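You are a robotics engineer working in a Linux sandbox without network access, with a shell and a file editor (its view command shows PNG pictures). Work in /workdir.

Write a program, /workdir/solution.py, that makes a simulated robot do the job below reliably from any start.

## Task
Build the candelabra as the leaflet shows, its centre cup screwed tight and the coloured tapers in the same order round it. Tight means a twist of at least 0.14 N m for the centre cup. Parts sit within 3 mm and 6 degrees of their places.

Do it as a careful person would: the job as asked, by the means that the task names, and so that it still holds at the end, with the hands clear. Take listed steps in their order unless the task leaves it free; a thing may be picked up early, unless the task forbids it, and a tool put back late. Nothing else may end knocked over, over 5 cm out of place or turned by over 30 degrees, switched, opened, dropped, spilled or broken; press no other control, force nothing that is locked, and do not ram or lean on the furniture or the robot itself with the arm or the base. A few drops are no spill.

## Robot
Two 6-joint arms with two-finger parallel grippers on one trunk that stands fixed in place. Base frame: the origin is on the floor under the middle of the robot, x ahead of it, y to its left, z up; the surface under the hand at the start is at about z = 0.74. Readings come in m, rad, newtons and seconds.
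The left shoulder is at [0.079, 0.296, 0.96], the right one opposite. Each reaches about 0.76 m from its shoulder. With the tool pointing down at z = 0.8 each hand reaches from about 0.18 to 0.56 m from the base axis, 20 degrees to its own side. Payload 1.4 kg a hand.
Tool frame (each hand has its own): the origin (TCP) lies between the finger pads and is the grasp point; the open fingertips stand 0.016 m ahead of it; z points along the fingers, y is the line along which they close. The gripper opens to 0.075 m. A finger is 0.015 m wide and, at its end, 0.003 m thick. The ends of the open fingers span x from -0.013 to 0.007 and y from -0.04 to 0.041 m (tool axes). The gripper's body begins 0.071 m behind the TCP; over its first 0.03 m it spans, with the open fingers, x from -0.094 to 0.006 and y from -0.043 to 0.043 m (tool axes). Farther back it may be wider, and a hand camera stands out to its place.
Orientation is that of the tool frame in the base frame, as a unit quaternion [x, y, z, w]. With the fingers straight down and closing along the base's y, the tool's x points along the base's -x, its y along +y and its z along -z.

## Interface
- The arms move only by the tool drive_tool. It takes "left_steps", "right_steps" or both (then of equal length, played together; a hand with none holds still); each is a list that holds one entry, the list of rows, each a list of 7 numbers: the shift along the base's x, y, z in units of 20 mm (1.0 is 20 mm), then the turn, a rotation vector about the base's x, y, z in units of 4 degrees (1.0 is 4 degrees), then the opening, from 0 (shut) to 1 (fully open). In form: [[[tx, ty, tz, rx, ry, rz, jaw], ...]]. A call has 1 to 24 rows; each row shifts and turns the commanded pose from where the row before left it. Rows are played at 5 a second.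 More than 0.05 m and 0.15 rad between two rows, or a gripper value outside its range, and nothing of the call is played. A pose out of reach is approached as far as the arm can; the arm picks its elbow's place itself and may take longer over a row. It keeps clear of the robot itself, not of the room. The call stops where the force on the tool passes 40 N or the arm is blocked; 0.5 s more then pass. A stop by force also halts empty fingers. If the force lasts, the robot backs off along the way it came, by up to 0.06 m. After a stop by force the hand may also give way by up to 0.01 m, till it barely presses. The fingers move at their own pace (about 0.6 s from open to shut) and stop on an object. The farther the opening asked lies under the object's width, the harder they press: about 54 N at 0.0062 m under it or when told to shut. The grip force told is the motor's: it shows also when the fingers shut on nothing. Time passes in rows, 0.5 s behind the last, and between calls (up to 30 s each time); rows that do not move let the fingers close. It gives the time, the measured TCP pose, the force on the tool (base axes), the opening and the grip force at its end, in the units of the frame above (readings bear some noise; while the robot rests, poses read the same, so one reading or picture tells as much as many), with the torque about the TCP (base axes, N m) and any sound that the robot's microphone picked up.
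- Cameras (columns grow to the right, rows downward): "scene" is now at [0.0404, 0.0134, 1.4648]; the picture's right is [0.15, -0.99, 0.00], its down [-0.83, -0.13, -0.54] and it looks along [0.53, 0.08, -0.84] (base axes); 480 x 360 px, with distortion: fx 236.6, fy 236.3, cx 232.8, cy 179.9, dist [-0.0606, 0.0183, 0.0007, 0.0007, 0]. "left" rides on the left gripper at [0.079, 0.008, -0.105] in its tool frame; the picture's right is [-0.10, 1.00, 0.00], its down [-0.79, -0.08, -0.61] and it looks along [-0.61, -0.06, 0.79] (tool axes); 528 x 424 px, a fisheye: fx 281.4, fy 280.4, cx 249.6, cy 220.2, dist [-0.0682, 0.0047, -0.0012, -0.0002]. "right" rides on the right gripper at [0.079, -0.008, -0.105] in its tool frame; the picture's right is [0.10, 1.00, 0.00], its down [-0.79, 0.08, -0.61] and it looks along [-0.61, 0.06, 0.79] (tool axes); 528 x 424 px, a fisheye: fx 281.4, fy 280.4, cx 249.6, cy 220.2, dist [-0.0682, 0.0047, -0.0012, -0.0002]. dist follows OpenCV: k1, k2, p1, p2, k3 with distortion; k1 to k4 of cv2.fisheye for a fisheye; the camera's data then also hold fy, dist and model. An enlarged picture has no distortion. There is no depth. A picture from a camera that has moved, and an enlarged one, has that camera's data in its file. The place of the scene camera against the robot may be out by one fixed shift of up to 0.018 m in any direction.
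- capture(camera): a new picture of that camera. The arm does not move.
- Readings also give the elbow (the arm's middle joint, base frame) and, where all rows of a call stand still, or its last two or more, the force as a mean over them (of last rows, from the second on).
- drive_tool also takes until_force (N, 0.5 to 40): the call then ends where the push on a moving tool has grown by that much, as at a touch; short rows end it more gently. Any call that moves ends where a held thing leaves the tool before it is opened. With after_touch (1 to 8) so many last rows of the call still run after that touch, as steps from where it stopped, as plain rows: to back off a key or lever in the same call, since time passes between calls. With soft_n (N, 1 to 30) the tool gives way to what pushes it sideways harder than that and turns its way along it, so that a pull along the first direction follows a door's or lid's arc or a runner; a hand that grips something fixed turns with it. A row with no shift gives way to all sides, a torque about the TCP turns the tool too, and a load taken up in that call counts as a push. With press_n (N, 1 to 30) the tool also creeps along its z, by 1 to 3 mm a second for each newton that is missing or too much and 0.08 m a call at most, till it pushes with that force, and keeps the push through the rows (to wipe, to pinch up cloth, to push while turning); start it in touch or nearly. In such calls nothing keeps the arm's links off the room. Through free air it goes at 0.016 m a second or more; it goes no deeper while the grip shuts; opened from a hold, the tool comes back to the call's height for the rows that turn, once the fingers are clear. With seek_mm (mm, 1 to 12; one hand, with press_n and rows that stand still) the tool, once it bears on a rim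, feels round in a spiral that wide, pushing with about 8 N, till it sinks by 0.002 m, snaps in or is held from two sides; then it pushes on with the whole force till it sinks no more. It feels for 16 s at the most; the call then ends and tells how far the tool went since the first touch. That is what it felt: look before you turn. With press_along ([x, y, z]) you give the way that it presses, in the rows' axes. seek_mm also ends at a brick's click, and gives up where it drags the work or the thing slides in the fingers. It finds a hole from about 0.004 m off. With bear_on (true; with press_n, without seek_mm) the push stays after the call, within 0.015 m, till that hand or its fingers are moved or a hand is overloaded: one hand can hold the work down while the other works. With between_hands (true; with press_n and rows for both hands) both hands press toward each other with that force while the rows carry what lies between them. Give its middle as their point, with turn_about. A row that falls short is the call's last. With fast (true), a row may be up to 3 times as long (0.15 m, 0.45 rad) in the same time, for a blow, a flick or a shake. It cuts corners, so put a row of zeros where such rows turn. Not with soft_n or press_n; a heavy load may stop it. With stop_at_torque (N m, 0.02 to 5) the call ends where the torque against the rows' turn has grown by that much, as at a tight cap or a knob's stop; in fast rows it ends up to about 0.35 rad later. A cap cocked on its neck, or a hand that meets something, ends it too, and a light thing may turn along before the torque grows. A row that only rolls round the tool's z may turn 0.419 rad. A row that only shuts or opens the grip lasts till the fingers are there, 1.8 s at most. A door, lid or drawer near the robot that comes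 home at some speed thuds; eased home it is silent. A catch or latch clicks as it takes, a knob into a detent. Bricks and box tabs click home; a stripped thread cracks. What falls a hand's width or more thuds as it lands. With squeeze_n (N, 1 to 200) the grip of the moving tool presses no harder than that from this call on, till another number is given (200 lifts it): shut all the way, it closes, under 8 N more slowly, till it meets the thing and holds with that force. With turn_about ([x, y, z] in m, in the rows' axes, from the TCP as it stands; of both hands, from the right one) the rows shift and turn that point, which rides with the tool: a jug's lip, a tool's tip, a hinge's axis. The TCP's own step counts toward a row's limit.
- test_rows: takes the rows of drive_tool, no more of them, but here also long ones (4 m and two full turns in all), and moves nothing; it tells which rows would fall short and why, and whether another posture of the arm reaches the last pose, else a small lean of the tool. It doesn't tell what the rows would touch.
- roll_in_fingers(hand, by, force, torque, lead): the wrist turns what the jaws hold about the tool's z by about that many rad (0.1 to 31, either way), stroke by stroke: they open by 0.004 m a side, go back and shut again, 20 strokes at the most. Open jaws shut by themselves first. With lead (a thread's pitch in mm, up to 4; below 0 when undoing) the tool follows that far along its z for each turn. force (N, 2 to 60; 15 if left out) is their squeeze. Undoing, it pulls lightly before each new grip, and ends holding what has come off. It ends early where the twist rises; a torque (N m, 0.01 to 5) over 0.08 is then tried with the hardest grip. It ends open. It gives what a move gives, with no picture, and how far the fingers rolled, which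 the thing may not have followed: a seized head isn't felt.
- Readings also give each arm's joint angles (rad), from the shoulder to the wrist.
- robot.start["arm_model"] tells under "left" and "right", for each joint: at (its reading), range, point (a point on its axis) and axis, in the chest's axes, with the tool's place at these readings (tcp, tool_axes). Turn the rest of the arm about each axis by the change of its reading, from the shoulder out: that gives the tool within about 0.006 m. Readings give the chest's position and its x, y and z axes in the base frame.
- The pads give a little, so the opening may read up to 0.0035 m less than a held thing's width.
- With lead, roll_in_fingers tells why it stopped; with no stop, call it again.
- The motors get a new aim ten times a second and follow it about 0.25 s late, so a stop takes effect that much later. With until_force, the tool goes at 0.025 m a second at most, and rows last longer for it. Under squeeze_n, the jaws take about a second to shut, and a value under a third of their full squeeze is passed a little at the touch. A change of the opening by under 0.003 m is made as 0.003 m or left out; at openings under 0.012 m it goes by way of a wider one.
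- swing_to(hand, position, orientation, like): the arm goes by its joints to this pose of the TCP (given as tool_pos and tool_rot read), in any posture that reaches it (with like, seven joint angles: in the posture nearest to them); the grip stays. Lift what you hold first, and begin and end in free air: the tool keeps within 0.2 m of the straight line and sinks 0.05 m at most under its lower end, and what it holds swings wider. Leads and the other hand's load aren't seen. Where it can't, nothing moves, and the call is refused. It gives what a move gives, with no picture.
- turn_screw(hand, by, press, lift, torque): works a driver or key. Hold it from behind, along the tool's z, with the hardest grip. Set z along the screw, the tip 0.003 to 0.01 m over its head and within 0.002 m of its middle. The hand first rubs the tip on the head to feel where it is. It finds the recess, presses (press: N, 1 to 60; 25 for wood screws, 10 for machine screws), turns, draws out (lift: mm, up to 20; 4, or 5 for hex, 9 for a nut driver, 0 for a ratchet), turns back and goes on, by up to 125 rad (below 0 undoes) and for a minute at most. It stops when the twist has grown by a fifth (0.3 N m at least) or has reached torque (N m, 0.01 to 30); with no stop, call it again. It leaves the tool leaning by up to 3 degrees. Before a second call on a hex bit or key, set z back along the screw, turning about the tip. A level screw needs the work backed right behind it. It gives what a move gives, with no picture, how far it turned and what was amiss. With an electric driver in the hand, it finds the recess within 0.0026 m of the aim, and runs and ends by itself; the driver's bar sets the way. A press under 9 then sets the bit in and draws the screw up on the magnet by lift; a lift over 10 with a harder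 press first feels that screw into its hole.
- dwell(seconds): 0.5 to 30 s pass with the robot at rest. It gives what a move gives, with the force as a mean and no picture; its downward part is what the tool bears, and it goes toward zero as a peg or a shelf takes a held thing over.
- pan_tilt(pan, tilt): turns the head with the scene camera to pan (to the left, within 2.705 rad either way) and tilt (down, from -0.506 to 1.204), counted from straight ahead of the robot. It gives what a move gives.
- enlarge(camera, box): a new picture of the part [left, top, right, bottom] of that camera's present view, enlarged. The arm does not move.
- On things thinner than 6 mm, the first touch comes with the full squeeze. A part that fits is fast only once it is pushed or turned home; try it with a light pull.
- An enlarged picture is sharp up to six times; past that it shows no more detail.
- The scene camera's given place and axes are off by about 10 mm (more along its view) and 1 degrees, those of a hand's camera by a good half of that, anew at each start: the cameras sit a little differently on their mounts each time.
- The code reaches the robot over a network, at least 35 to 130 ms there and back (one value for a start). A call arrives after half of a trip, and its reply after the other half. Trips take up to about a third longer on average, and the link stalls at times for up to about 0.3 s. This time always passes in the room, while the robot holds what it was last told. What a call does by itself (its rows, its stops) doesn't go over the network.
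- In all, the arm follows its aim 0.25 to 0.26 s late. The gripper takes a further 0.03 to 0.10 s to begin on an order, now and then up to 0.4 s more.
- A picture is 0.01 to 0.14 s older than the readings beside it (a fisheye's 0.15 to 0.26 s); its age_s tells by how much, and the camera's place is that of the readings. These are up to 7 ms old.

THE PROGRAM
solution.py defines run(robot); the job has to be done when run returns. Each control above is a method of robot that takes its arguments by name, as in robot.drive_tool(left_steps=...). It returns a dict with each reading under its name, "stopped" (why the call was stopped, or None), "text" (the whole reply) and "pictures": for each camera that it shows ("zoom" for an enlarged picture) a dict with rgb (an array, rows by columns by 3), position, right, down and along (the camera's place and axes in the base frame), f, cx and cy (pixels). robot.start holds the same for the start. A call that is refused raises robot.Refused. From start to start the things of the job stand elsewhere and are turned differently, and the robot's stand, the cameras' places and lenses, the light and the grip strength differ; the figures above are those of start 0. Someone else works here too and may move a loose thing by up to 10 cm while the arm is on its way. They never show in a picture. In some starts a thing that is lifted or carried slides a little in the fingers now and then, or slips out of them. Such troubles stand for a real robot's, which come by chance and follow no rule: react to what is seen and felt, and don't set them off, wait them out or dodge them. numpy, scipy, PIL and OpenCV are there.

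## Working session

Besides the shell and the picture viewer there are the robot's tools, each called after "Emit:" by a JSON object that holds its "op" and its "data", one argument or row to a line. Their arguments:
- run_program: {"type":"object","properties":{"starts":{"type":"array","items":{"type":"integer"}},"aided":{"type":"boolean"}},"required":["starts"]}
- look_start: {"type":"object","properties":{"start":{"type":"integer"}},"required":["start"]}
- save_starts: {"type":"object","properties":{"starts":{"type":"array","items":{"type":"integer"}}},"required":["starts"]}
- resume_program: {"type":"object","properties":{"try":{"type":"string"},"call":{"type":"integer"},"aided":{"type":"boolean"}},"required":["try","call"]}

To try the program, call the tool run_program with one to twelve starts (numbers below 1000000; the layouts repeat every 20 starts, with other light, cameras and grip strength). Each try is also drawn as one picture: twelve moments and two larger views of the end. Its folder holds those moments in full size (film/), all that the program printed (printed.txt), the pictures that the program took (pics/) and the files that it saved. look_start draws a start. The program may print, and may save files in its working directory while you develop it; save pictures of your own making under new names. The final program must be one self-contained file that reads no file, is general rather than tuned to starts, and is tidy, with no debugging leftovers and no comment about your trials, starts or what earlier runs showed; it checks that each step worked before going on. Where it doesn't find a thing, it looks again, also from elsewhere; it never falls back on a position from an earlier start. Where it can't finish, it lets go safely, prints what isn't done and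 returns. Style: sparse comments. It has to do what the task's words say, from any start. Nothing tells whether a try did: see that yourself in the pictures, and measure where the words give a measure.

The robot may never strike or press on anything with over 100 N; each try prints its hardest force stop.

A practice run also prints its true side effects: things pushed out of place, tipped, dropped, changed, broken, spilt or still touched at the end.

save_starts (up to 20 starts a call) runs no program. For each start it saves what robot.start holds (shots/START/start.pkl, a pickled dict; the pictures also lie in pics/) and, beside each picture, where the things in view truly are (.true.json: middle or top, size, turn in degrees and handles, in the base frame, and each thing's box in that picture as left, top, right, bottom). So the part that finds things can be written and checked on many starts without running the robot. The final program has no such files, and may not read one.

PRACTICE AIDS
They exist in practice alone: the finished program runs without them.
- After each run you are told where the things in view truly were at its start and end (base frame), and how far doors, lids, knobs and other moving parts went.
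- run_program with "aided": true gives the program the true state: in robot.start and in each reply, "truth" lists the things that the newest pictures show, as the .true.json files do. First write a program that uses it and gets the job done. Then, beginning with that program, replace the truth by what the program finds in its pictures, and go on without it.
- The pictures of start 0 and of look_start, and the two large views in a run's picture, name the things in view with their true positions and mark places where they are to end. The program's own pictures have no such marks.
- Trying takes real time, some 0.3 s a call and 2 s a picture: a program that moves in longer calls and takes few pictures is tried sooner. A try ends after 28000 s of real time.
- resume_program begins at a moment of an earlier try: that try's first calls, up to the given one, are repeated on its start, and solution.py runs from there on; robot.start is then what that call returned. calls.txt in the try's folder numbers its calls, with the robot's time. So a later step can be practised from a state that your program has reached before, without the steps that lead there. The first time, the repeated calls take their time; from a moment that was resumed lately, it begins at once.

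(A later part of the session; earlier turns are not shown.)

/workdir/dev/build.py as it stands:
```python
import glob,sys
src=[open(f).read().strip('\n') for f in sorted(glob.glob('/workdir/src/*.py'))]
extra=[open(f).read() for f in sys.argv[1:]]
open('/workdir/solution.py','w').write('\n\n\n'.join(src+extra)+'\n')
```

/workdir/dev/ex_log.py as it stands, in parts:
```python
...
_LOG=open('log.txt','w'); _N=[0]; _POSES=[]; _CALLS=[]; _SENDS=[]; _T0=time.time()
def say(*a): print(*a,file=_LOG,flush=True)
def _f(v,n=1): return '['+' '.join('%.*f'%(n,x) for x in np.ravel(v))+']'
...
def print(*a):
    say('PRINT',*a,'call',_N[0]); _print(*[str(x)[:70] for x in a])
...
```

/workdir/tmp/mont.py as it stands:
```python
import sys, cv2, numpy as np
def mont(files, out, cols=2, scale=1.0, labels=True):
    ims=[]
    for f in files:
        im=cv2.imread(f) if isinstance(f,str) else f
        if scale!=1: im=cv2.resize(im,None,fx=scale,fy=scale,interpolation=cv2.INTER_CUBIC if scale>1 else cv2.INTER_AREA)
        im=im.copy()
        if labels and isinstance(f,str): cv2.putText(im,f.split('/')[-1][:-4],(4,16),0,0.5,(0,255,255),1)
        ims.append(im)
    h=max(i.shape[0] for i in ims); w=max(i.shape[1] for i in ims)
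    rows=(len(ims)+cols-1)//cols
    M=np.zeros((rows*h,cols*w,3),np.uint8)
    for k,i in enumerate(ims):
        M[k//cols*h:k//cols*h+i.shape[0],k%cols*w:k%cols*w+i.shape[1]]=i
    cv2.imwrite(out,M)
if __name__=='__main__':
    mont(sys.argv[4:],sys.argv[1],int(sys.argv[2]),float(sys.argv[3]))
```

```bash
cd /workdir && cat src/50_hand.py src/60_room.py
```

```text
# ---------------------------------------------------------------- arms

class Chain:
    """The six moving joints of an arm; all methods take one posture or a stack of them."""

    REST = np.array([0, 0, 90, 90, 90, 0]) * DEG

    def __init__(self, model, chest):
        self.moving = [i for i, (low, high) in enumerate(model["range"]) if high > low]
        self.low, self.high = np.array(model["range"])[self.moving].T
        self.zero = np.array(model["at"])[self.moving]
        self.points = apply(chest, np.array(model["point"])[self.moving])
        self.axes = unit(np.array(model["axis"])[self.moving]) @ chest[:3, :3].T
        self.tool = chest @ pose(Rotation.from_matrix(np.array(model["tool_axes"]).T).as_matrix(), model["tcp"])
        self.tool, self.points, self.axes = self.links(self.REST)
        self.zero = self.REST
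        self.base = self.points[0] * (1, 1, 0)
        self.wrist = np.r_[self.points[5, :2], self.points[4, 2]]

    def links(self, q):
        """The tool's pose, and a point and the axis of each joint."""
        angles = (np.asarray(q) - self.zero)[..., None, None]
        T, points, axes = np.broadcast_to(np.eye(4), angles.shape[:-3] + (4, 4)), [], []
        for i, (point, axis) in enumerate(zip(self.points, self.axes)):
            points.append(T[..., :3, :3] @ point + T[..., :3, 3])
            axes.append(T[..., :3, :3] @ axis)
            twist = np.zeros((4, 4))
            twist[:3] = np.c_[skew(axis), np.cross(point, axis)]
            angle = angles[..., i, :, :]
            T = T @ (np.eye(4) + np.sin(angle) * twist + (1 - np.cos(angle)) * (twist @ twist))
        return T @ self.tool, np.stack(points, -2), np.stack(axes, -2)

    def place(self, q):
        return self.links(q)[0]

    def jacobian(self, q):
        T, points, axes = self.links(q)
        return np.c_[np.cross(axes, T[:3, 3] - points), axes].T

    def solve(self, T):
        """The joint angles for a pose, and how much room they leave (negative: out of reach)."""
        T = T @ inv(self.tool)
        wrist = T[..., :3, :3] @ self.wrist + T[..., :3, 3] - self.base
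        swing = np.arctan2(wrist[..., 1], wrist[..., 0])
        cos, sin = np.cos(swing)[..., None], np.sin(swing)[..., None]
        out, across = cos * T[..., 0, :3] + sin * T[..., 1, :3], cos * T[..., 1, :3] - sin * T[..., 0, :3]
        pitch = np.arctan2(out[..., 2], T[..., 2, 2])
        lean, roll = -np.arcsin(np.clip(across[..., 2], -1, 1)), np.arctan2(across[..., 0], across[..., 1])
        shoulder, elbow, knuckle, centre = (np.vstack([self.points[1:4], self.wrist]) - self.base) @ (1, 0, 1j)
        span = np.hypot(wrist[..., 0], wrist[..., 1]) + 1j * wrist[..., 2] - shoulder
        span = span - (centre - knuckle) * np.exp(-1j * pitch)
        upper, fore = elbow - shoulder, knuckle - elbow
        cosine = (abs(span) ** 2 - abs(upper) ** 2 - abs(fore) ** 2) / (2 * abs(upper) * abs(fore))
        bend = np.arccos(np.clip(cosine, -1, 1))
        second = np.angle(fore / upper) + bend
        first = -np.angle(span / (upper + fore * np.exp(-1j * second)))
        q = self.REST + np.stack([swing * self.axes[0, 2], first, second, wrap(pitch - first - second),
                                  lean * self.axes[4, 0], roll * self.axes[5, 2]], -1)
        room = np.minimum(q - self.low, self.high - q).min(-1)
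        return q, np.minimum(np.minimum(room, (0.93 - cosine) * 1.5), 1.25 - abs(lean))

    def loads(self, q):
        """The torque that the arm's own weight puts on each joint."""
        T, points, axes = self.links(q)
        masses = [(1.3, 1, (points[..., 1, :] + points[..., 2, :]) / 2),
                  (1.0, 2, (points[..., 2, :] + points[..., 3, :]) / 2), (0.4, 3, points[..., 4, :]),
                  (0.9, 5, T[..., :3, :3] @ (-0.035, 0, -0.12) + T[..., :3, 3])]
        torque = 0
        for mass, last, centre in masses:
            moment = np.cross(centre[..., None, :] - points, -9.81 * mass * UP)
            torque = torque + (moment * axes).sum(-1) * (np.arange(6) <= last)
        return torque


class Link:
    """The calls to the robot, and its newest readings."""

    def __init__(self, robot):
        self.robot, self.readings = robot, dict(robot.start)
        self.gains = {camera: colour_gain(data["rgb"]) for camera, data in robot.start["pictures"].items()}

    def call(self, name, **arguments):
        try:
            reply = getattr(self.robot, name)(**arguments)
        except self.robot.Refused as refusal:
            raise Failed(f"{name} was refused: {refusal}") from None
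        self.readings.update(reply)
        return reply

    def enlarge(self, camera, box):
        data = self.call("enlarge", camera=camera, box=[int(round(v)) for v in box])["pictures"]["zoom"]
        return {**data, "rgb": np.clip(data["rgb"] * self.gains[camera], 0, 255).astype(np.uint8)}

    def close_up(self, camera, view, points, margin, least, most):
        """An enlarged picture's data that shows the points, or at least the first; view is the whole picture."""
        pixels = view.project(points)
        whole = np.array([view.width, view.height], float)
        low, high = np.clip(pixels.min(0) - margin, 0, whole), np.clip(pixels.max(0) + margin, 0, whole)
        size = whole * np.clip(((high - low) / whole).max(), least, most)
        corner = np.clip((low + high - size) / 2, pixels[0] - 0.8 * size, pixels[0] - 0.2 * size)
        corner = np.clip(corner, 0, whole - size)
        return self.enlarge(camera, np.r_[corner, corner + size])


class Hand:
    """One arm and its gripper. Poses are where the hand truly is, as far as pictures have told."""

    # The error's terms: joint offsets, give per unit of load, a shift of the base, a passing remainder.
    USUAL = np.zeros(21)
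    DOUBT = np.r_[np.full(6, 0.02), 0, 0.004, 0.006, 0.03, 0.03, 0.03, np.full(3, 8 * MM), spread(2, 0.5)]
    PLAY = np.array([3.3, 10, 8, 6, 6.5, 6]) * 1e-3
    JOINT_SETS = np.array(list(itertools.product((0, 1), repeat=6)))

    def __init__(self, link, side):
        self.link, self.side = link, side
        start = link.readings
        chest = pose(Rotation.from_matrix(np.array(start["chest axes"]).T).as_matrix(), start["chest position"])
        self.chain = Chain(start["arm_model"][side], chest)
        self.error, self.doubt = self.USUAL.copy(), np.diag(self.DOUBT ** 2)
        self.play, self.lag = self.PLAY.copy(), np.zeros(6)
        self.body, self.held, self.jaw = Body(side, None, np.eye(4)), None, 1.0
        self.q = self.joints()
        self.update()
        data = start["pictures"][side]
        self.view = Picture(data, self.body, inv(self.chain.place(self.q)) @ Picture.stated_pose(data))

    def reading(self, name):
        return self.link.readings[f"{self.side}_{name}"]

    @property
    def T(self):
        return self.body.T

    @property
    def width(self):
        return self.reading("gripper_width")

    def joints(self):
        """The joint readings, made finer by those of the tool's pose."""
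        q = np.array(self.reading("joint angles"))[self.chain.moving]
        read = pose(Rotation.from_quat(self.reading("tool_rot")).as_matrix(), self.reading("tool_pos"))
        weight = np.repeat([5e3, 1e3], 3)
        A = np.vstack([self.chain.jacobian(q) * weight[:, None], 1.6e3 * np.eye(6)])
        return q + np.linalg.lstsq(A, np.r_[between(self.chain.place(q), read) * weight, np.zeros(6)], rcond=None)[0]

    def bent_by(self, q):
        return self.error[:6] + self.error[6:12] * self.chain.loads(q)

    def place(self, q):
        T = self.chain.place(q + self.bent_by(q))
        T[..., :3, :3] = rot(self.error[18:]) @ T[..., :3, :3]
        T[..., :3, 3] += self.error[12:15] + self.error[15:18]
        return T

    def solve(self, T):
        T = np.array(T)
        T[..., :3, :3] = rot(-self.error[18:]) @ T[..., :3, :3]
        T[..., :3, 3] -= self.error[12:15] + self.error[15:18]
        true, _ = self.chain.solve(T)
        q = true - self.bent_by(true - self.bent_by(true))
        return q, np.minimum(self.chain.solve(T)[1], self.chain.solve(self.chain.place(q))[1])

    def slopes(self):
        J = self.chain.jacobian(self.q + self.bent_by(self.q))
        return np.c_[J, J * self.chain.loads(self.q), np.eye(6, 3), np.eye(6)]

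    def tie(self):
        H = np.kron(np.eye(2), self.T[:3, :3].T) @ self.slopes()
        return Tie(self.body, H @ self.doubt @ H.T + np.diag(spread(0.3, 0.1) ** 2))

    def learn(self, covariance):
        """Takes up the pose that a fit has given the hand's body."""
        seen, H = self.T.copy(), self.slopes()
        expected = H @ self.doubt @ H.T
        gain = self.doubt @ H.T @ np.linalg.inv(expected)
        for _ in range(3):
            self.error += gain @ between(self.place(self.q), seen)
        self.doubt += gain @ (covariance - expected) @ gain.T
        if self.held:
            self.held.seat = inv(seen) @ self.held.T
        self.update()

    def update(self):
        q = self.joints()
        kept = np.r_[np.ones(15), np.full(6, math.exp(-0.01 - norm(q - self.q) / 0.8))]
        self.q, self.error = q, self.error * kept
        self.doubt = self.doubt * np.outer(kept, kept) + np.diag((1 - kept ** 2) * self.DOUBT ** 2)
        self.body.T, self.body.shape = self.place(q), gripper_shape(round(self.width / MM * 2) / 2)
        if self.held:
            self.held.T = self.T @ self.held.seat

    def picture(self, points, margin):
        data = self.link.close_up(self.side, self.view, points, margin, 0.4, 0.6)
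        return Picture(data, self.body, self.view.mount)

    def calibrate(self):
        """Finds how the camera sits on the hand, by a picture of the open fingers."""
        picture = self.picture(self.body.point(np.vstack([finger_sections(75, s)[:4, 0] for s in (-1, 1)])), 45)
        camera = picture.carrier = Body("camera", None, self.T.copy())
        fit = Fit([picture], [self.body], [Tie(camera, spread(5, 0.45))])
        fit.seek(picture, [self.body], 50).refine((8, 5, 3, 2, 1.2, 1))
        if fit.match < 0.5:
            raise Failed(f"the {self.side} camera does not show the fingers")
        self.view.mount = inv(self.T) @ picture.T

    def send(self, aims, still=0, **options):
        """Commands the motors through a list of postures, one row each."""
        start, before = self.q + self.lag, self.q
        poses = self.chain.place(np.vstack([start] + list(aims) + [aims[-1]] * still))
        scale = np.repeat([20 * MM, 4 * DEG], 3)
        rows = [[float(v) for v in between(a, b) / scale] + [self.jaw] for a, b in zip(poses, poses[1:])]
        for i in range(0, len(rows), 24):
            reply = self.link.call("drive_tool", **{f"{self.side}_steps": [rows[i:i + 24]]}, **options)
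            self.update()
            self.lag = aims[min(i + 24, len(aims)) - 1] - self.q
            if reply["stopped"] or "out of reach" in reply["text"] and abs(self.lag).max() > 0.05:
                self.lag = np.zeros(6)
                raise Stopped(f"the {self.side} arm was stopped: {reply['stopped'] or 'out of reach'}")
        return self.q - before

    def follow(self, path, step=0.035, free=True, still=0, **options):
        """Moves through the postures, commanding each joint ahead by what its friction takes."""
        path = np.vstack([self.q, path])
        fine = np.vstack([np.linspace(a, b, 12, endpoint=False) for a, b in zip(path, path[1:])] + [path[-1]])
        poses = self.chain.place(fine)
        moves = np.array([between(a, b) for a, b in zip(poses, poses[1:])]).reshape(-1, 2, 3)
        rows = np.r_[0, np.cumsum((np.linalg.norm(moves, axis=2) / (step, min(4 * step, 0.115))).max(1))]
        at = np.linspace(0, rows[-1], max(1, math.ceil(rows[-1])) + 1)
        postures = np.array([np.interp(at, rows, joint) for joint in fine.T]).T
        lag, anchor, aims = self.lag, self.q, []
        for q in postures[1:]:
            moving = abs(q - anchor) > 1e-3
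            lag, anchor = np.where(moving, np.sign(q - anchor) * self.play, lag), np.where(moving, q, anchor)
            aims.append(q + lag)
        turning = lag * self.lag < -0.8 * self.play ** 2
        moved = self.send(aims, still, **options)
        if free:
            beyond = np.clip(np.sign(lag) * self.lag - self.play, -8e-3, 8e-3) * turning * (norm(moved) < 0.1)
            self.play = np.clip(self.play + 0.12 * beyond, 0.4 * self.PLAY, 2 * self.PLAY)
            slid = (np.sign(lag) * moved > 8e-4) | (abs(postures - self.q).max(0) > 0.03)
            self.lag = np.where(slid, np.sign(lag) * self.play, np.clip(self.lag, 5e-4 - self.play, self.play - 5e-4))

    def through(self, poses, step=0.015, free=True, **options):
        q, room = self.solve(poses)
        if room.min() < -0.04:
            raise Failed(f"the {self.side} hand can't reach there")
        self.follow(np.clip(q, self.chain.low + 0.015, self.chain.high - 0.015), step, free, 1, **options)

    def line(self, goal, step=0.015, free=True):
        """Moves the hand straight to a pose."""
        way = between(self.T, goal)
        count = int(max(norm(way[:3]) / 0.015, norm(way[3:]) / 0.1)) + 1
        self.through([nudged(self.T, way * share) for share in np.linspace(0, 1, count + 1)[1:]], step, free)

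    def misfit(self, goal, point):
        return np.r_[apply(goal, point) - self.body.point(point), between(self.T, goal)[3:]]

    def nudge(self, goal, point, slack, free=True):
        """A short move toward a pose, by the joints that promise to land best: one that turns back lands worse."""
        J = self.chain.jacobian(self.q + self.bent_by(self.q))
        J[:3] -= skew(self.T[:3, :3] @ point) @ J[3:]
        A, wanted = J / slack[:, None] * self.JOINT_SETS[:, None], self.misfit(goal, point) / slack
        worth = np.linalg.norm(A, axis=1)
        normal = A.transpose(0, 2, 1) @ A + np.eye(6) * (0.002 * worth[:, None] ** 2 + 1)
        steps = np.linalg.solve(normal, (wanted @ A)[..., None])[..., 0]
        scatter = np.where(np.sign(steps) * self.lag > 0.6 * self.play, 8e-4, 0.35 * self.play) + 0.04 * abs(steps)
        cost = (((A @ steps[..., None])[..., 0] - wanted) ** 2 + (scatter * worth) ** 2).sum(1)
        step = steps[1 + cost[1:].argmin()]
        self.follow([self.q + np.where(abs(step) > 4e-4, np.sign(step) * np.maximum(abs(step), 1.1e-3), 0)], 0.005, free, 1)

    def settle(self, goal, point, slack, tries=6):
        """Moves to a pose, and corrects till a point that rides on the hand is in place within the slack."""
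        if norm(self.misfit(goal, point)[:3]) > 7 * MM:
            self.line(goal, 0.01)
        for _ in range(tries):
            if np.linalg.norm((self.misfit(goal, point) / slack).reshape(2, 3), axis=1).max() < 1:
                break
            self.nudge(goal, point, slack)

    def relax(self):
        """Takes back whatever the motors are commanded beyond where they are."""
        self.send([self.q + np.clip(self.lag, -0.3 * self.play, 0.3 * self.play)])

    def open_to(self, width, squeeze=None):
        self.jaw = float(np.clip(width / 0.075, 0, 1))
        options = {"squeeze_n": squeeze} if squeeze else {}
        self.send([self.q + self.lag], **options)
        if width:
            self.lag = np.clip(self.lag, -self.play, self.play)
# ---------------------------------------------------------------- the room

def solid_distance(points, half, radius):
    flat = np.abs(points[..., :2]) - half[:2]
    side = np.hypot(*np.moveaxis(np.maximum(flat, 0), -1, 0)) + np.minimum(flat.max(-1), 0) - radius
    end = np.abs(points[..., 2]) - half[2]
    return np.hypot(np.maximum(side, 0), np.maximum(end, 0)) + np.minimum(np.maximum(side, end), 0)


class Room:
    """What stands on the table, and the scene camera."""

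    WORK = np.array(list(itertools.product((0.21, 0.5, 0.8), (-0.56, 0.0, 0.66), (TABLE,))))

    def __init__(self, link):
        self.link = link
        self.boards, self.parts, self.fixtures, self.edge = [], [], [], None
        self.head, self.view = Body("head", None, Picture.stated_pose(link.readings["pictures"]["scene"])), None
        self.stated = self.head.T.copy()
        trunk = Shape().box((-200, -380, 0), (135, 380, 1050)).slab((-200, -380, 0), (135, 380, 1050)).done()
        self.trunk = Body("trunk", trunk, np.eye(4))

    def framed(self, data):
        return Picture(data, self.head, inv(self.stated) @ Picture.stated_pose(data))

    def turn_head(self, pan, tilt):
        self.link.call("pan_tilt", pan=pan, tilt=tilt)
        data = self.link.call("capture", camera="scene")["pictures"]["scene"]
        self.head.T = self.head.T @ inv(self.stated) @ Picture.stated_pose(data)
        self.stated = Picture.stated_pose(data)
        self.view = self.framed(data)
        self.link.gains["scene"] = colour_gain(data["rgb"])

    def picture(self, points):
        return self.framed(self.link.close_up("scene", self.view, points, 6, 1 / 6.5, 1))

    def mosaic(self, f=760.0):
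        """One sharp picture of the whole work place, put together from enlarged ones."""
        view = self.view
        whole = np.array([view.width, view.height], float)
        pixels = np.clip(view.project(self.WORK), 0, whole)
        low, high, size = pixels.min(0), pixels.max(0), whole * view.f[0] / f * 1.05
        counts = np.ceil((high - low) / size * 1.03).astype(int)
        corners = itertools.product(*[np.linspace(a, b - s, n) for a, b, s, n in zip(low, high, size, counts)])
        tiles = [self.link.enlarge("scene", np.r_[corner, corner + size]) for corner in corners]
        spans = np.array([(np.array([(0, 0), t["rgb"].shape[1::-1]]) - (t["cx"], t["cy"])) * f / t["f"] for t in tiles])
        origin = spans[:, 0].min(0)
        shape = tuple(int(v) for v in spans[:, 1].max(0) - origin)
        total = np.zeros(shape[::-1] + (4,), np.float32)
        for tile, span in zip(tiles, spans):
            inside = np.pad(np.ones(np.array(tile["rgb"].shape[:2]) - 2, np.uint8), 1)
            weight = cv2.distanceTransform(inside, cv2.DIST_L1, 3)[..., None]
            M = np.c_[np.eye(2) * f / tile["f"], span[0] - origin]
            total += cv2.warpAffine(np.dstack([tile["rgb"] * weight, weight]), M, shape)
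        rgb = np.where(total[..., 3:] > 0.1, total[..., :3] / np.maximum(total[..., 3:], 0.1), (112, 145, 119))
        return self.framed({**tiles[0], "rgb": rgb.round().astype(np.uint8), "f": f, "cx": -origin[0], "cy": -origin[1]})

    def ground(self, points, margin=0.0):
        """The height of the table or the board under each point."""
        height = np.full(points.shape[:-1], TABLE)
        for board in self.boards:
            inside = (np.abs(apply(inv(board.T), points)[..., :2]) < board.shape.half + margin).all(-1)
            height[inside] = BOARD
        return height

    def lean_at(self, point):
        """How a dish leans that has its middle there: beside a board it rests on the board's edge."""
        for board in self.boards:
            local = apply(inv(board.T), point)[:2]
            out = board.T[:3, :2] @ (local - np.clip(local, -board.shape.half, board.shape.half))
            if 0.5 * MM < norm(out) < 24 * MM:
                return rot(np.cross(UP, unit(out)) * math.asin((BOARD - TABLE) / (norm(out) + 26 * MM)))
        return np.eye(3)

    def inside(self, point):
        """How far a point is from the table's edge, inward."""
        return cv2.pointPolygonTest(self.edge, (float(point[0]), float(point[1])), True)

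    def gaps(self, poses, groups, bodies, most=30 * MM):
        """For points that ride on each pose: the least gap to the bodies, and that to the ground."""
        poses = np.asarray(poses).reshape(-1, 4, 4)
        solids = [(inv(body.T @ T), half, radius) for body in bodies for T, half, radius in body.shape.solids]
        things, ground = np.full(len(poses), most), np.full(len(poses), most)
        for group in groups:
            middle = (group.min(0) + group.max(0)) / 2
            size = np.linalg.norm(group - middle, axis=1).max()
            centres = poses[:, :3, :3] @ middle + poses[:, :3, 3]
            low = np.flatnonzero(centres[:, 2] - size < BOARD + most)
            points = group @ poses[low, :3, :3].transpose(0, 2, 1) + poses[low, None, :3, 3]
            ground[low] = np.minimum(ground[low], (points[..., 2] - self.ground(points, 2 * MM)).min(1))
            for T, half, radius in solids:
                near = np.flatnonzero(solid_distance(apply(T, centres), half, radius) - size < things)
                if len(near):
                    local = T @ poses[near]
                    points = group @ local[:, :3, :3].transpose(0, 2, 1) + local[:, None, :3, 3]
                    things[near] = np.minimum(things[near], solid_distance(points, half, radius).min(1))
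        return things, ground
```

```bash
cd /workdir && cat src/70_survey.py src/80_plan.py
```

```text
# ---------------------------------------------------------------- finding things with the scene camera

FLAT = spread(np.array([2, 2, 0.3]), np.array([0.2, 0.2, 1.5]))
STANDING = spread(np.array([2, 2, 1]), np.array([1.5, 1.5, 2]))
LYING = spread(3, 5)


def blobs(mask, least):
    """The pixels of each patch of a mask, largest first."""
    count, labels, stats, _ = cv2.connectedComponentsWithStats(mask.astype(np.uint8))
    order = [i for i in 1 + np.argsort(-stats[1:, 4]) if stats[i, 4] >= least]
    return [np.argwhere(labels == i)[:, ::-1] for i in order]


def opened(mask, size):
    return cv2.morphologyEx(mask.astype(np.uint8), cv2.MORPH_OPEN, np.ones((size, size), np.uint8)) > 0


def closed(mask, size):
    return cv2.morphologyEx(mask.astype(np.uint8), cv2.MORPH_CLOSE, np.ones((size, size), np.uint8)) > 0


def grown(mask, size):
    return cv2.dilate(mask.astype(np.uint8), np.ones((size, size), np.uint8)) > 0


def filled(mask, pixels):
    """A mask of the convex hull of some pixels."""
    return cv2.fillConvexPoly(np.zeros(mask.shape[:2], np.uint8), cv2.convexHull(pixels.astype(np.int32)), 1) > 0


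def silhouette(picture, body, step=1):
    """The top left pixel of a box round a body, and where in the box the body shows."""
    corners = picture.project(body.point(body.shape.hull))
    low, high = np.floor(corners.min(0) / step).astype(int), np.ceil(corners.max(0) / step).astype(int)
    grid = np.dstack(np.meshgrid(np.arange(low[0], high[0] + 1), np.arange(low[1], high[1] + 1))) * step
    depth = body.shape.depth(apply(inv(body.T), picture.T[:3, 3]), picture.rays(grid.reshape(-1, 2)) @ body.T[:3, :3])
    return low, np.isfinite(depth).reshape(grid.shape[:2])


def covered(picture, bodies):
    mask = np.zeros((picture.height, picture.width), bool)
    for body in bodies:
        low, shown = silhouette(picture, body)
        pixels = np.argwhere(shown)[:, ::-1] + low
        mask[tuple(pixels[picture.holds(pixels)].T[::-1])] = True
    return mask


def resting_turns(shape):
    """Ways in which a loose part may stand or lie."""
    yaws = [rot(a * DEG * UP) for a in range(0, 360, 15)]
    if shape is ARM:
        return [yaw @ rot(a * DEG * EX) @ rot(-9 * DEG * math.cos(a * DEG) * EY) for yaw in yaws for a in range(0, 360, 30)]
    if shape is DISH:
        return [np.eye(3)]
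    return [np.eye(3)] + [yaw @ rot((98 if shape is CENTRE_CUP else 90) * DEG * EY) for yaw in yaws]


def read_order(picture):
    """The colours in the leaflet's view from above, clockwise, or None."""
    rgb = picture.smooth()
    light = rgb.sum(-1)
    paper = opened(light > 0.7 * np.percentile(light, 90), 3)
    drawn = np.ones(light.shape, np.uint8)
    for patch in blobs(paper, 350):
        drawn[tuple(patch.T[::-1])] = 0
    depth = cv2.GaussianBlur(cv2.distanceTransform(drawn, cv2.DIST_L2, 5), (0, 0), 1.5)
    discs = peaks_of(depth, 60, 15)[:, ::-1]
    radii = depth[tuple(discs.T[::-1])]
    names = [name for name in WAX if name != "white"]
    for middle, radius in zip(discs, radii):
        away = np.linalg.norm(discs - middle, axis=1) / (radius + 1e-6)
        cups = discs[(abs(away - 1.55) < 0.35) & (abs(radii - 0.35 * radius) < 0.12 * radius)]
        if len(cups) != 5 or norm(cups.mean(0) - middle) > 0.3 * radius:
            continue
        cups = sorted(cups, key=lambda cup: bearing(cup - middle))
        colours = np.array([cv2.getRectSubPix(rgb, (int(0.22 * radius) + 1,) * 2, cup.astype(float)).mean((0, 1)) for cup in cups])
        hues, wanted = (unit(c - c.mean(1, keepdims=True)) for c in (colours, np.array([WAX[name] for name in names])))
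        likeness = hues @ wanted.T
        best = linear_sum_assignment(-likeness)[1]
        if likeness[range(5), best].min() > 0.6:
            return [names[i] for i in best]
    return None


class Survey:
    """Finds things in one picture of the whole work place."""

    def __init__(self, room, picture):
        self.room, self.picture, self.rgb = room, picture, picture.smooth()
        cloth = blobs(opened(greenish(self.rgb), 15), 20000)
        if not cloth:
            raise Failed("the table is not in sight")
        self.outline = cv2.convexHull(cloth[0].astype(np.int32))[:, 0]
        self.table = filled(self.rgb, self.outline)
        self.found, self.taken = [], np.zeros_like(self.table)

    def add(self, body):
        self.found.append(body)
        self.taken |= covered(self.picture, [body])

    def mask(self, shape):
        """Where the picture has a shape's colour."""
        tint = shape.tint(self.rgb)
        if shape.tint is brass_tint:
            off_boards = ~grown(covered(self.picture, self.room.boards), 5)
            return (tint > np.where(off_boards, 0.25, 0.62)) & self.table
        if shape is DISH:
            return (tint > 0.75) & (self.rgb.sum(-1) < 330) & self.table
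        if shape is TAPERS["white"]:
            return (tint > 0.9) & (self.rgb.min(-1) > 115) & self.table
        return (tint > 0.7) & self.table

    def leaflet(self):
        """Finds the leaflet by its lower edge, and leaves it out of all later searches."""
        paper = (self.rgb.min(-1) > 125) & (self.rgb[..., 1] < 1.1 * self.rgb[..., 0]) & (brass_tint(self.rgb) < 0.05)
        cards = blobs(closed(opened(paper & self.table, 5), 9), 2500)
        if not cards:
            raise Failed("the leaflet is not in sight")
        corners = cv2.approxPolyDP(cv2.convexHull(cards[0].astype(np.int32)), 3, True)[:, 0]
        sides = [(a, b) for a, b in zip(corners, np.roll(corners, -1, 0)) if b[0] < a[0]]
        right, left = self.picture.on_level(np.array(max(sides, key=lambda side: side[0][0] - side[1][0])), TABLE)
        size = (0, -5, 0), (130, norm(left - right) / MM + 5, 330)
        card = Body("leaflet", Shape().box(*size).slab(*size).done(),
                    pose(rot((bearing(left - right) - 90 * DEG) * UP), right))
        self.table &= ~(grown(filled(self.rgb, cards[0]), 3) & (brass_tint(self.rgb) < 0.7))
        self.table[:int(self.picture.project(card.point([0, 0.15, 0.035]))[1]) - 25] = False
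        return card

    def clutter(self):
        """Other things on the table, as boxes to keep clear of."""
        other = self.table & ~greenish(self.rgb) & ~grown(self.taken | covered(self.picture, self.room.boards), 21)
        boxes = []
        for patch in blobs(closed(opened(other, 7), 25), 2500):
            points = self.picture.on_level(patch[::5], TABLE + 10 * MM)[:, :2]
            centre, (a, b), angle = cv2.minAreaRect((points / MM).astype(np.float32))
            size = (-a / 2, -b / 2, 0), (a / 2, b / 2, 40)
            boxes.append(Body("clutter", Shape().box(*size).slab(*size).done(),
                              pose(rot(angle * DEG * UP), np.r_[np.array(centre) * MM, TABLE])))
        return boxes

    def boards(self):
        """Finds both boards, and by them the height and lean of the camera."""
        brass = brass_tint(self.rgb)
        wood = closed((wood_tint(self.rgb) > 0.53) & (brass > 0.2) & (brass < 0.62) & self.table, 5)
        tried = {RACK: [], TRAY: []}
        for patch in blobs(opened(closed(opened(wood, 5), 31), 31), 9000)[:2]:
            points = self.picture.on_level(patch[::7], BOARD)[:, :2]
            centre, _, angle = cv2.minAreaRect(points.astype(np.float32))
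            for shape, quarter in itertools.product(tried, range(4)):
                board = Body("board", shape, pose(rot((angle + 90 * quarter) * DEG * UP), (*centre, TABLE)), FLAT)
                fit = Fit([self.picture], [board], [Tie(board, spread(np.array([15, 15, 15]), np.array([1, 1, 4])))])
                fit.seek(self.picture, [board], 24, 1).refine((3, 1.5), 200)
                tried[shape].append(board)
        if not tried[RACK]:
            raise Failed("the boards are not in sight")
        boards = [max(found, key=lambda b: b.match) for found in tried.values()]
        head, level = self.room.head, spread(np.array([30, 30, 0.1]), np.array([0.02, 0.02, 4]))
        ties = [Tie(b, level, T=levelled(b.T, TABLE)) for b in boards]
        Fit([self.picture], boards, ties + [Tie(head, spread(np.array([6, 6, 14]), 1))]).refine((3, 3, 2, 1.2, 1))
        if min(b.match for b in boards) < 0.35:
            raise Failed("the boards are not in sight")
        for board in boards:
            board.seat = levelled(board.T, TABLE)
        self.room.boards = boards
        self.room.edge = self.picture.on_level(self.outline, TABLE)[:, :2].astype(np.float32)

    def share(self, body, mask):
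        """How much of a body's free outline has its colour."""
        shown = covered(self.picture, [body]) & ~self.taken
        return (shown & mask).sum() / (shown.sum() + 30)

    def fit(self, body, doubt):
        return Fit([self.picture], [body], [Tie(body, doubt)], self.found + self.room.boards)

    def racked_arms(self):
        rack, mask = self.room.boards[0], self.mask(ARM)
        for k in range(-2, 3):
            seat = pose(rot(90 * DEG * UP) @ rot(3 * DEG * EY), (52 * MM * k, -20.6 * MM, 29.9 * MM))
            arm = Body("arm", ARM, rack.T @ seat, spread(1, 2), rack, seat)
            self.fit(arm, spread(np.array([1, 1, 0.5]), 1.5)).refine((3, 2, 1))
            if arm.match > 0.45 and self.share(arm, mask) > 0.6:
                self.add(arm)

    def stood_tapers(self):
        tray = self.room.boards[1]
        for x, y in itertools.product((54.3, 114.3), (-68, 0, 68)):
            seat = pose(None, np.array([x, y, 8]) * MM)
            tapers = [Body(name, TAPERS[name], tray.T @ seat, spread(1, 2), tray, seat) for name in WAX if not self.named(name)]
            shares = [self.share(taper, self.mask(taper.shape)) for taper in tapers]
            if tapers and max(shares) > 0.45:
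                taper = tapers[int(np.argmax(shares))]
                self.fit(taper, spread(np.array([0.7, 0.7, 0.3]), 1.5)).refine((3, 2, 1))
                if taper.match > 0.35:
                    self.add(taper)

    def named(self, name):
        return [body for body in self.found if body.name == name]

    def lay(self, body):
        """Slides a body along the line of sight till it rests on the ground."""
        if body.shape is DISH:
            body.T = turned_about(body.T, body.middle(), self.room.lean_at(body.p) @ body.T[:3, :3].T)
        ray = unit(body.middle() - self.picture.T[:3, 3])
        points = body.point(body.shape.hull)
        body.T = shifted(body.T, ray * (points[:, 2] - self.room.ground(points, -3 * MM)).min() / -ray[2])

    def guesses(self, name, shape, turns, patch, worth):
        """Bodies whose outlines cover most of the colour near a patch, and their twins with the same outline."""
        centre = self.picture.on_level(patch.mean(0), BOARD + 10 * MM)
        low, high = patch.min(0) // 2, patch.max(0) // 2
        guesses = []
        for R in turns:
            body = Body(name, shape, pose(R, centre - R @ shape.middle))
            self.lay(body)
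            corner, shown = silhouette(self.picture, body, 2)
            size = np.array(shown.shape[::-1])
            start, end = np.minimum(low, high - size) - 6, np.maximum(high, low + size) + 6
            window = worth[start[1] + 100:end[1] + 100, start[0] + 100:end[0] + 100]
            _, score, _, at = cv2.minMaxLoc(cv2.matchTemplate(window, shown.astype(np.float32), cv2.TM_CCORR))
            pixel = self.picture.project(body.middle()) + 2 * (start + at - corner)
            body.T = shifted(body.T, self.picture.on_level(pixel, body.middle()[2]) - body.middle())
            guesses.append((score, body))
        guesses.sort(key=lambda guess: -guess[0])
        best = [body for score, body in guesses[:5] if score > 0.75 * guesses[0][0] and score > 40]
        ray = unit(centre - self.picture.T[:3, 3])
        twins = [(np.eye(3) - 2 * np.outer(ray, ray)) @ b.T[:3, :3] @ np.diag([1, -1, 1]) @ b.T[:3, :3].T for b in best]
        return best + [Body(name, shape, turned_about(b.T, b.middle(), R)) for b, R in zip(best, twins) if shape is not DISH]

    def hunt(self, wanted):
        """Finds loose parts of one colour; wanted maps each name to its shape and number."""
        mask, passed = self.mask(next(iter(wanted.values()))[0]), np.zeros_like(self.table)
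        while True:
            missing = [(name, shape) for name, (shape, count) in wanted.items() if len(self.named(name)) < count]
            left = mask & ~grown(self.taken, 5) & ~passed
            patches = blobs(closed(opened(left, 3), 7), 220)
            if not missing or not patches:
                return
            worth = np.pad(np.where(self.taken, 0, np.where(left, 1, -0.6))[::2, ::2].astype(np.float32), 100)
            results = [(0.0, None)]
            for name, shape in missing:
                for body in self.guesses(name, shape, resting_turns(shape), patches[0], worth):
                    for widths in ((4, 2.5, 1.5, 1), (4, 2.5, 1.5, 1), (1.5, 1)):
                        self.lay(body)
                        doubt = FLAT * 2 if shape is DISH else spread(1, 3) * widths[0]
                        fit = self.fit(body, doubt).refine(widths, 220 if widths[0] > 2 else 2000)
                    share = self.share(body, mask)
                    if body.match > 0.4 and share > 0.55:
                        results.append(((body.match - 0.35) * fit.sought[body] * share, body))
            body = max(results, key=lambda result: result[0])[1]
            if body:
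                body.doubt = STANDING if tilt_of(body.T) < 2 * DEG else LYING
                self.add(body)
            else:
                passed[tuple(patches[0].T[::-1])] = True

    def candelabra(self, foot, members):
        """Finds the foot with what was built on it, and keeps the members that are still there."""
        mask = closed((brass_tint(self.rgb) > 0.3) & self.table & ~covered(self.picture, self.room.boards), 11)
        hubs = [self.picture.on_level(patch.mean(0), TABLE + 0.07) - 0.07 * UP for patch in blobs(opened(mask, 15), 1200)[:4]]
        yaws = range(0, 360, 18) if members else range(0, 72, 24)
        starts = [foot.T] * bool(members) + [pose(rot(yaw * DEG * UP) @ foot.T[:3, :3], hub) for yaw in yaws for hub in hubs]
        seats = [inv(body.on.T) @ body.T for body in members]
        results = []
        for start in starts:
            foot.T = levelled(start, TABLE)
            for body, seat in zip(members, seats):
                body.T = body.on.T @ seat
            ties = [Tie(foot, FLAT * (8, 8, 1, 1, 1, 8))] + [Tie(body, spread(0.2, 0.4), body.on) for body in members]
            fit = Fit([self.picture], [foot] + members, ties, self.room.boards)
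            fit.seek(self.picture, fit.shown, 24, 1).refine((3, 1.5, 1), 200)
            results.append((fit.match, fit.poses()))
            if members and fit.match > 0.58:
                break
        match, poses = max(results, key=lambda result: result[0], default=(0, None))
        if match < 0.45:
            raise Failed("the foot is not in sight")
        fit.restore(poses)
        foot.seat, foot.doubt = levelled(foot.T, TABLE), FLAT
        self.add(foot)
        for body in members:
            hidden = covered(self.picture, [b for b in [foot] + members if b.shape.tint is not body.shape.tint])
            shown = covered(self.picture, [body]) & ~hidden
            if body.on in self.found and (self.mask(body.shape) & shown).sum() > 0.25 * (shown.sum() - 150):
                self.add(body)
# ---------------------------------------------------------------- choosing holds and ways

PAD = np.array([-0.5, 0, 10]) * MM
SPINS = np.array([pose(rot(a * DEG * UP)) for a in range(0, 360, 15)])


class Kind:
    """How a sort of part is held and put in; holds are hand poses in the part's frame, by lean and by spin."""

    def __init__(self, shape, axis, heights, leans, width, opening, squeeze, entry=0.0, tip=0.0, rest=0.0):
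        self.shape, self.axis, self.tip, self.rest = shape, axis * MM * EX, tip * MM * UP, rest * MM
        self.width, self.opening, self.squeeze, self.entry = width * MM, opening * MM, squeeze, entry * MM
        self.round, self.skin = axis == 0, skin(shape.pieces, 9 * MM)
        self.fingers = gripper_skin(opening)
        turns = [(z, tool_axes(0, lean * DEG)) for z in heights for lean in leans]
        rows = np.array([pose(R, z * MM * UP - R @ PAD) for z, R in turns])
        self.holds = pose(None, self.axis) @ SPINS @ rows[:, None]
        self.merit = np.ones(self.holds.shape[:2]) * (0.8 + 0.2 * np.cos(np.arccos(-rows[:, 2:3, 2]) - 0.4) ** 2)

    def fits(self, width):
        return -5 * MM < width - self.width < 2.5 * MM


CUP_GRIP = 9.2
ARM_KIND = Kind(ARM, ARM_LENGTH, [ARM_CUP_TOP - CUP_GRIP], range(-45, 106, 15), 27.5, 46, 200, TENON, -TENON)
ARM_KIND.merit *= 0.75 + 0.25 * ARM_KIND.holds[..., 0, 1] ** 2
CUP_KIND = Kind(CENTRE_CUP, 0, [CENTRE_CUP_TOP - CUP_GRIP], range(-45, 106, 15), 27.5, 48, 200, 10, rest=THREAD)
DISH_KIND = Kind(DISH, 0, [10.5], range(-30, 61, 15), 55, 73, 25, CUP_WALL)
TAPER_KIND = Kind(TAPERS["white"], 0, [55, 75], range(-30, 106, 15), 20, 42, 25, CUP_DEPTH)
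FOOT_KIND = Kind(FOOT, 0, [76], range(0, 61, 15), 64.2, 75, 200)
KINDS = {"arm": ARM_KIND, "centre cup": CUP_KIND, "dish": DISH_KIND, "foot": FOOT_KIND, **dict.fromkeys(WAX, TAPER_KIND)}


class Place:
    """Where a part belongs, on the part of another place."""

    def __init__(self, name, base=None, seat=None):
        self.name, self.base, self.seat, self.part = name, base, seat, None

    @property
    def on(self):
        return self.base.part

    @property
    def T(self):
        return self.on.T @ self.seat


class Planner:
    """Rates holds by reach and by clearance, from 0 (not possible) to 1, and finds ways between them."""

    STANDOFF, RISE, HOVER = 70 * MM, 35 * MM, 25 * MM

    def __init__(self, room):
        self.room, self.random = room, np.random.default_rng(0)

    def obstacles(self, *but):
        room = self.room
        return [b for b in room.parts + room.boards + room.fixtures + [room.trunk] if b not in but]

    def ease(self, hand, kind, stages, but):
        stages = np.stack(stages, -3)
        score = np.clip((hand.solve(stages)[1].min(-1) - 0.03) / 0.3, 0, 1) ** 0.5
        good = score > 0
        if good.any():
            things, ground = self.room.gaps(stages[good], kind.fingers, self.obstacles(*but), 16 * MM)
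            gap = np.minimum(things, 4 * ground + 2 * MM).reshape(-1, stages.shape[-3]).min(1)
            score[good] *= np.clip((gap - 2.5 * MM) / (13.5 * MM), 0, 1) ** 0.7
        return score

    def to_take(self, hand, part):
        kind = KINDS[part.name]
        P = part.T @ kind.holds
        stages = [P, backed(P, self.STANDOFF / 2), backed(P, self.STANDOFF), shifted(P, self.RISE * UP)]
        return self.ease(hand, kind, stages, [part])

    def to_put(self, hand, part, T, holds):
        kind = KINDS[part.name]
        P = T @ holds
        stages = [P, shifted(P, (kind.entry + self.HOVER) * UP), backed(P, self.STANDOFF / 2), backed(P, self.STANDOFF * 0.8)]
        return self.ease(hand, kind, stages, [part])

    def in_view(self, hand, kind):
        """How well the camera of a hand sees the leading end of what it holds, for each hold."""
        ends = kind.tip + np.array([(0, 0, 0), (-20, 0, 0), (0, 0, 20)]) * MM * (not kind.round)
        points = (np.linalg.inv(kind.holds) @ np.c_[ends, np.ones(3)].T)[..., :3, :].swapaxes(-1, -2)
        pixels = hand.view.to_pixels(apply(inv(hand.view.mount), points))
        rays = (points - hand.view.mount[:3, 3]).reshape(-1, 3)
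        hidden = gripper_shape(round(kind.width / MM)).depth(hand.view.mount[:3, 3], unit(rays)) < np.linalg.norm(rays, axis=1)
        clear = ~hidden.reshape(pixels.shape[:-1]) * (0.5 * hand.view.holds(pixels, 25) + 0.5 * hand.view.holds(pixels, 60))
        return clear.mean(-1)

    def moves(self, hand, parts, places):
        """For each part and place: the best score and its hold."""
        kind = KINDS[parts[0].name]
        merit = kind.merit * self.in_view(hand, kind)
        takes = [self.to_take(hand, part) for part in parts]
        puts = [self.to_put(hand, parts[0], place.T, kind.holds) * merit for place in places]
        scores, holds = np.zeros((len(parts), len(places))), {}
        for (i, take), (j, put) in itertools.product(enumerate(takes), enumerate(puts)):
            if places[j].name == parts[i].name:
                both = take * (put.max(1, keepdims=True) if kind.round else put)
                best = np.unravel_index(both.argmax(), both.shape)
                scores[i, j], holds[i, j] = both[best], kind.holds[best]
        return scores, holds

    def stroke(self, hand, cup):
        """The longest clockwise turn that a hand can give the cup: its angle and its first hold."""
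        P = cup.T @ CUP_KIND.holds[3:6]
        good = self.ease(hand, CUP_KIND, [P, backed(P, 22 * MM)], [cup]) > 0.3
        runs = np.cumprod([np.roll(good, i, 1) for i in range(len(SPINS) - 4)], 0).sum(0)
        best = np.unravel_index((runs * np.array([[1], [0.9], [0.8]])).argmax(), runs.shape)
        return (runs[best] - 1) * 2 * math.pi / len(SPINS), CUP_KIND.holds[3:6][best]

    def clearance(self, hand, postures):
        poses = hand.place(postures)
        groups = gripper_skin(round(max(hand.width / MM, 75 * hand.jaw)))
        if hand.held:
            groups = groups + [apply(hand.held.seat, KINDS[hand.held.name].skin)]
        return np.minimum(*self.room.gaps(poses, groups, self.obstacles(hand.held), 35 * MM)), poses[:, :3, 3]

    def route(self, hand, goal):
        """Postures that lead a hand to a pose, keeping well clear of things except near both ends."""
        last, room = hand.solve(goal)
        if room < -0.02:
            raise Failed(f"the {hand.side} hand can't reach there")
        ends = np.array([hand.q, last])
        end_gaps, end_points = self.clearance(hand, ends)

        def clear(postures):
            gaps, points = self.clearance(hand, postures)
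            away = np.linalg.norm(points[:, None] - end_points, axis=2)
            return gaps >= np.minimum((end_gaps - 2 * MM + 0.25 * away).min(1), 32 * MM)

        def free(a, b):
            postures = np.linspace(a, b, int(abs(b - a).max() / 0.025) + 3)[1:-1]
            return clear(postures[1::4]).all() and clear(postures).all()

        nodes = ends
        for count in (0, 40, 80, 160):
            if count:
                share = np.clip(self.random.uniform(-0.6, 1.6, (count, 1)), 0, 1)
                poses = hand.place(ends[0] + share * (ends[1] - ends[0]))
                inward = unit((hand.chain.base - poses[:, :3, 3]) * (1, 1, 0))
                up, pull = self.random.uniform((0, -0.03), (0.2, 0.14), (count, 2)).T[..., None]
                postures, room = hand.solve(shifted(poses, up * UP + pull * inward))
                postures = postures[room > 0.05]
                nodes = np.vstack([nodes, postures[clear(postures)]])
            lengths = np.linalg.norm((nodes[:, None] - nodes) * (1, 1, 1, 0.7, 0.7, 0.3), axis=2) + 0.05
            checked = set()
            for _ in range(count + 1):
                cost, before = dijkstra(lengths, indices=1, return_predecessors=True)
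                if not np.isfinite(cost[0]):
                    break
                path = [0]
                while path[-1] != 1:
                    path.append(before[path[-1]])
                for a, b in zip(path, path[1:]):
                    if (a, b) not in checked and not free(nodes[a], nodes[b]):
                        lengths[a, b] = lengths[b, a] = 0
                        break
                    checked.add((a, b))
                else:
                    return nodes[path[1:]]
        raise Failed(f"no way was found for the {hand.side} hand")
```

```bash
cd /workdir && python3 - <<'E'
s=open('dev/ex_log.py').read()
s=s.replace("def say(*a): print(*a,file=_LOG,flush=True)","def say(*a): _LOG.write(' '.join(str(x) for x in a)+chr(10)); _LOG.flush()")
open('dev/ex_log.py','w').write(s)
E
python3 dev/build.py dev/ex_log.py && cat dev/devlib.py && ls runs runs/013*
```

```text
import glob, pickle, time, sys, os
os.environ['OPENBLAS_NUM_THREADS']='1'
for _f in sorted(glob.glob('/workdir/src/*.py')):
    exec(compile(open(_f).read(), _f, 'exec'))
sys.path.insert(0,'/workdir/tmp')
from mont import mont
np.set_printoptions(precision=4, suppress=True, linewidth=170)
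def zooms(run):
    L=pickle.load(open(glob.glob(f'/workdir/runs/{run}*/log.pkl')[0],'rb')); out=[]; last={}
    for n,k,r,t in L:
        last={**last,**{a:b for a,b in r.items() if a!='pictures'}}
        if 'zoom' in r['pictures']: out.append((k['camera'],r['pictures']['zoom'],last))
    return L[0][2],out
def stated(d):
    c=Body('cam',None,Picture.stated_pose(d)); return Picture(d,c,np.eye(4))
def overlay(pic, bodies, hiding=(), scale=2, crop=True, pad=14):
    im=cv2.resize(pic.rgb[...,::-1],None,fx=scale,fy=scale,interpolation=cv2.INTER_CUBIC); allp=[]
    for b in bodies:
        if not in_sight(pic,b): continue
        e=Edges(pic,b,[o for o in list(bodies)+list(hiding) if in_sight(pic,o)],900)
        if not len(e.local): continue
        px,_,_=e.view(); allp.append(px)
        for p,s,k in zip(px,e.side,e.kind):
            q=((p+0.5)*scale-0.5)*16
            cv2.circle(im,(int(q[0]),int(q[1])),14,(255,0,255) if s else (255,255,0) if k==HOLE else (255,40,0),-1,cv2.LINE_AA,4)
    if crop and allp:
        a=np.vstack(allp); lo=np.maximum(a.min(0)-pad,0)*scale; hi=(a.max(0)+pad)*scale
        im=im[int(lo[1]):int(hi[1]),int(lo[0]):int(hi[0])]
    return im
def pack(ims,out,W=1900):
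    rows=[[]]; 
    for im in ims:
        im=im[:,:W]
        if rows[-1] and sum(i.shape[1] for i in rows[-1])+im.shape[1]>W: rows.append([])
        rows[-1].append(im)
    w=max(sum(i.shape[1] for i in r) for r in rows)
    M=np.zeros((sum(max(i.shape[0] for i in r) for r in rows),w,3),np.uint8); y=0
    for r in rows:
        x=0
        for i in r: M[y:y+i.shape[0],x:x+i.shape[1]]=i; x+=i.shape[1]
        y+=max(i.shape[0] for i in r)
    cv2.imwrite(out,M)
import json
def truth(k): return json.load(open(glob.glob(f'/workdir/shots/{k%20}/pics/*scene.true.json')[0]))['things']
def survey_data(k):
    d=pickle.load(open(f'/workdir/runs/007_start{k}/survey.pkl','rb'))
    class R: start=d['start']
    link=Link(R); room=Room(link); m=d['mosaic']; room.head.T=m['T'].copy(); room.stated=m['T'].copy()
    m={**m,'rgb':np.clip(m['rgb']*colour_gain(d['whole'][0]),0,255).astype(np.uint8)}
    return d,link,room,Picture(m,room.head,np.eye(4))
K12=[2,3,4,5,8,9,10,13,14,16,17,19]
def surveyed(k):
    f=f'/workdir/tmp/sv{k}.pkl'
    d,link,room,pic=survey_data(k)
    s=Survey(room,pic); s.boards(); card=s.leaflet(); s.candelabra(Body('foot',FOOT,np.eye(4)),[]); s.racked_arms(); s.stood_tapers()
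    s.hunt({'arm':(ARM,5),'centre cup':(CENTRE_CUP,1)}); s.hunt({'dish':(DISH,6)})
    room.parts=s.found; room.fixtures=[card]+s.clutter()
    return link,room,[Hand(link,x) for x in HANDS]
def rundir(r): return glob.glob(f'/workdir/runs/{r}*')[0]
def load_pic(f):
    j=json.load(open(f[:-4]+'.json')); j=j.get('camera_data',j); return {**j,'rgb':cv2.imread(f)[...,::-1].copy()}
_LAST=[None]; _grade=Fit.grade
def _g(self): _grade(self); _LAST[0]=self
Fit.grade=_g
_RUNS={}
def run_data(r):
    if r not in _RUNS:
        d=rundir(r); D=pickle.load(open(d+'/looks.pkl','rb')); D['zooms']=dict(zip([i+1 for i,c in enumerate(D['calls']) if c[0]=='enlarge'],sorted(glob.glob(d+'/pics/*zoom.png')))); _RUNS[r]=D
    return _RUNS[r]
def shape_of(n,i): return (RACK,TRAY)[i] if n=='board' else TAPERS[n] if n in WAX else KINDS[n].shape
def rebuild(r,call):
    D=run_data(r); rec=[x for x in D['looks'] if x['call']==call][0]
    class R: start=D['start']
    link=Link(R); room=Room(link); h=Hand(link,rec['side'])
    B=[Body(n,shape_of(n,i),T.copy(),db,None,None if seat is None else seat.copy()) for i,(n,T,db,on,seat) in enumerate(rec['state'])]
    for b,s in zip(B,rec['state']):
        b.on=None if s[3] in (None,-2) else (B+[h.body])[s[3]]
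        if b.on is h.body: h.held=b
    room.boards,room.parts=B[:2],B[2:]; h.joints=lambda:rec['q']; h.q=rec['q']; link.readings[h.side+'_gripper_width']=rec['width']; h.update()
    h.error,h.doubt,h.view.mount,h.body.T=rec['error'].copy(),rec['doubt'].copy(),rec['mount'],rec['T0'].copy()
    if h.held: h.held.T=h.T@h.held.seat
    rgb=np.clip(cv2.imread(D['zooms'][call])[...,::-1]*rec['gain'],0,255).astype(np.uint8)
    h.picture=lambda *a,**k: Picture({**rec['cam'],'rgb':rgb},h.body,h.view.mount)
    return Worker(h,room,Planner(room)),B[rec['target']],rec
def redo(r,call):
    w,t,rec=rebuild(r,call)
    try: w.look(t,*rec['args'][0],**rec['args'][1])
    except Failed as e: print('LOST',e)
    return _LAST[0],w
runs:
002_start1
003_start2
004_start2
005_start12
005_start13
005_start14
005_start7
006_start2
007_start10
007_start13
007_start14
007_start16
007_start17
007_start19
007_start2
007_start3
007_start4
007_start5
007_start8
007_start9
008_start3
009_start3
010_start1
010_start6
011_start1
011_start3
012_start1
012_start3
013_start20
013_start21
013_start23
013_start6

runs/013_start20:
calls.txt
film
film.png
log.txt
pics
printed.txt
solution.py

runs/013_start21:
calls.txt
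film
film.png
log.txt
pics
printed.txt
solution.py

runs/013_start23:
calls.txt
film
film.png
log.txt
pics
printed.txt
solution.py

runs/013_start6:
calls.txt
film
film.png
log.txt
pics
printed.txt
solution.py
```

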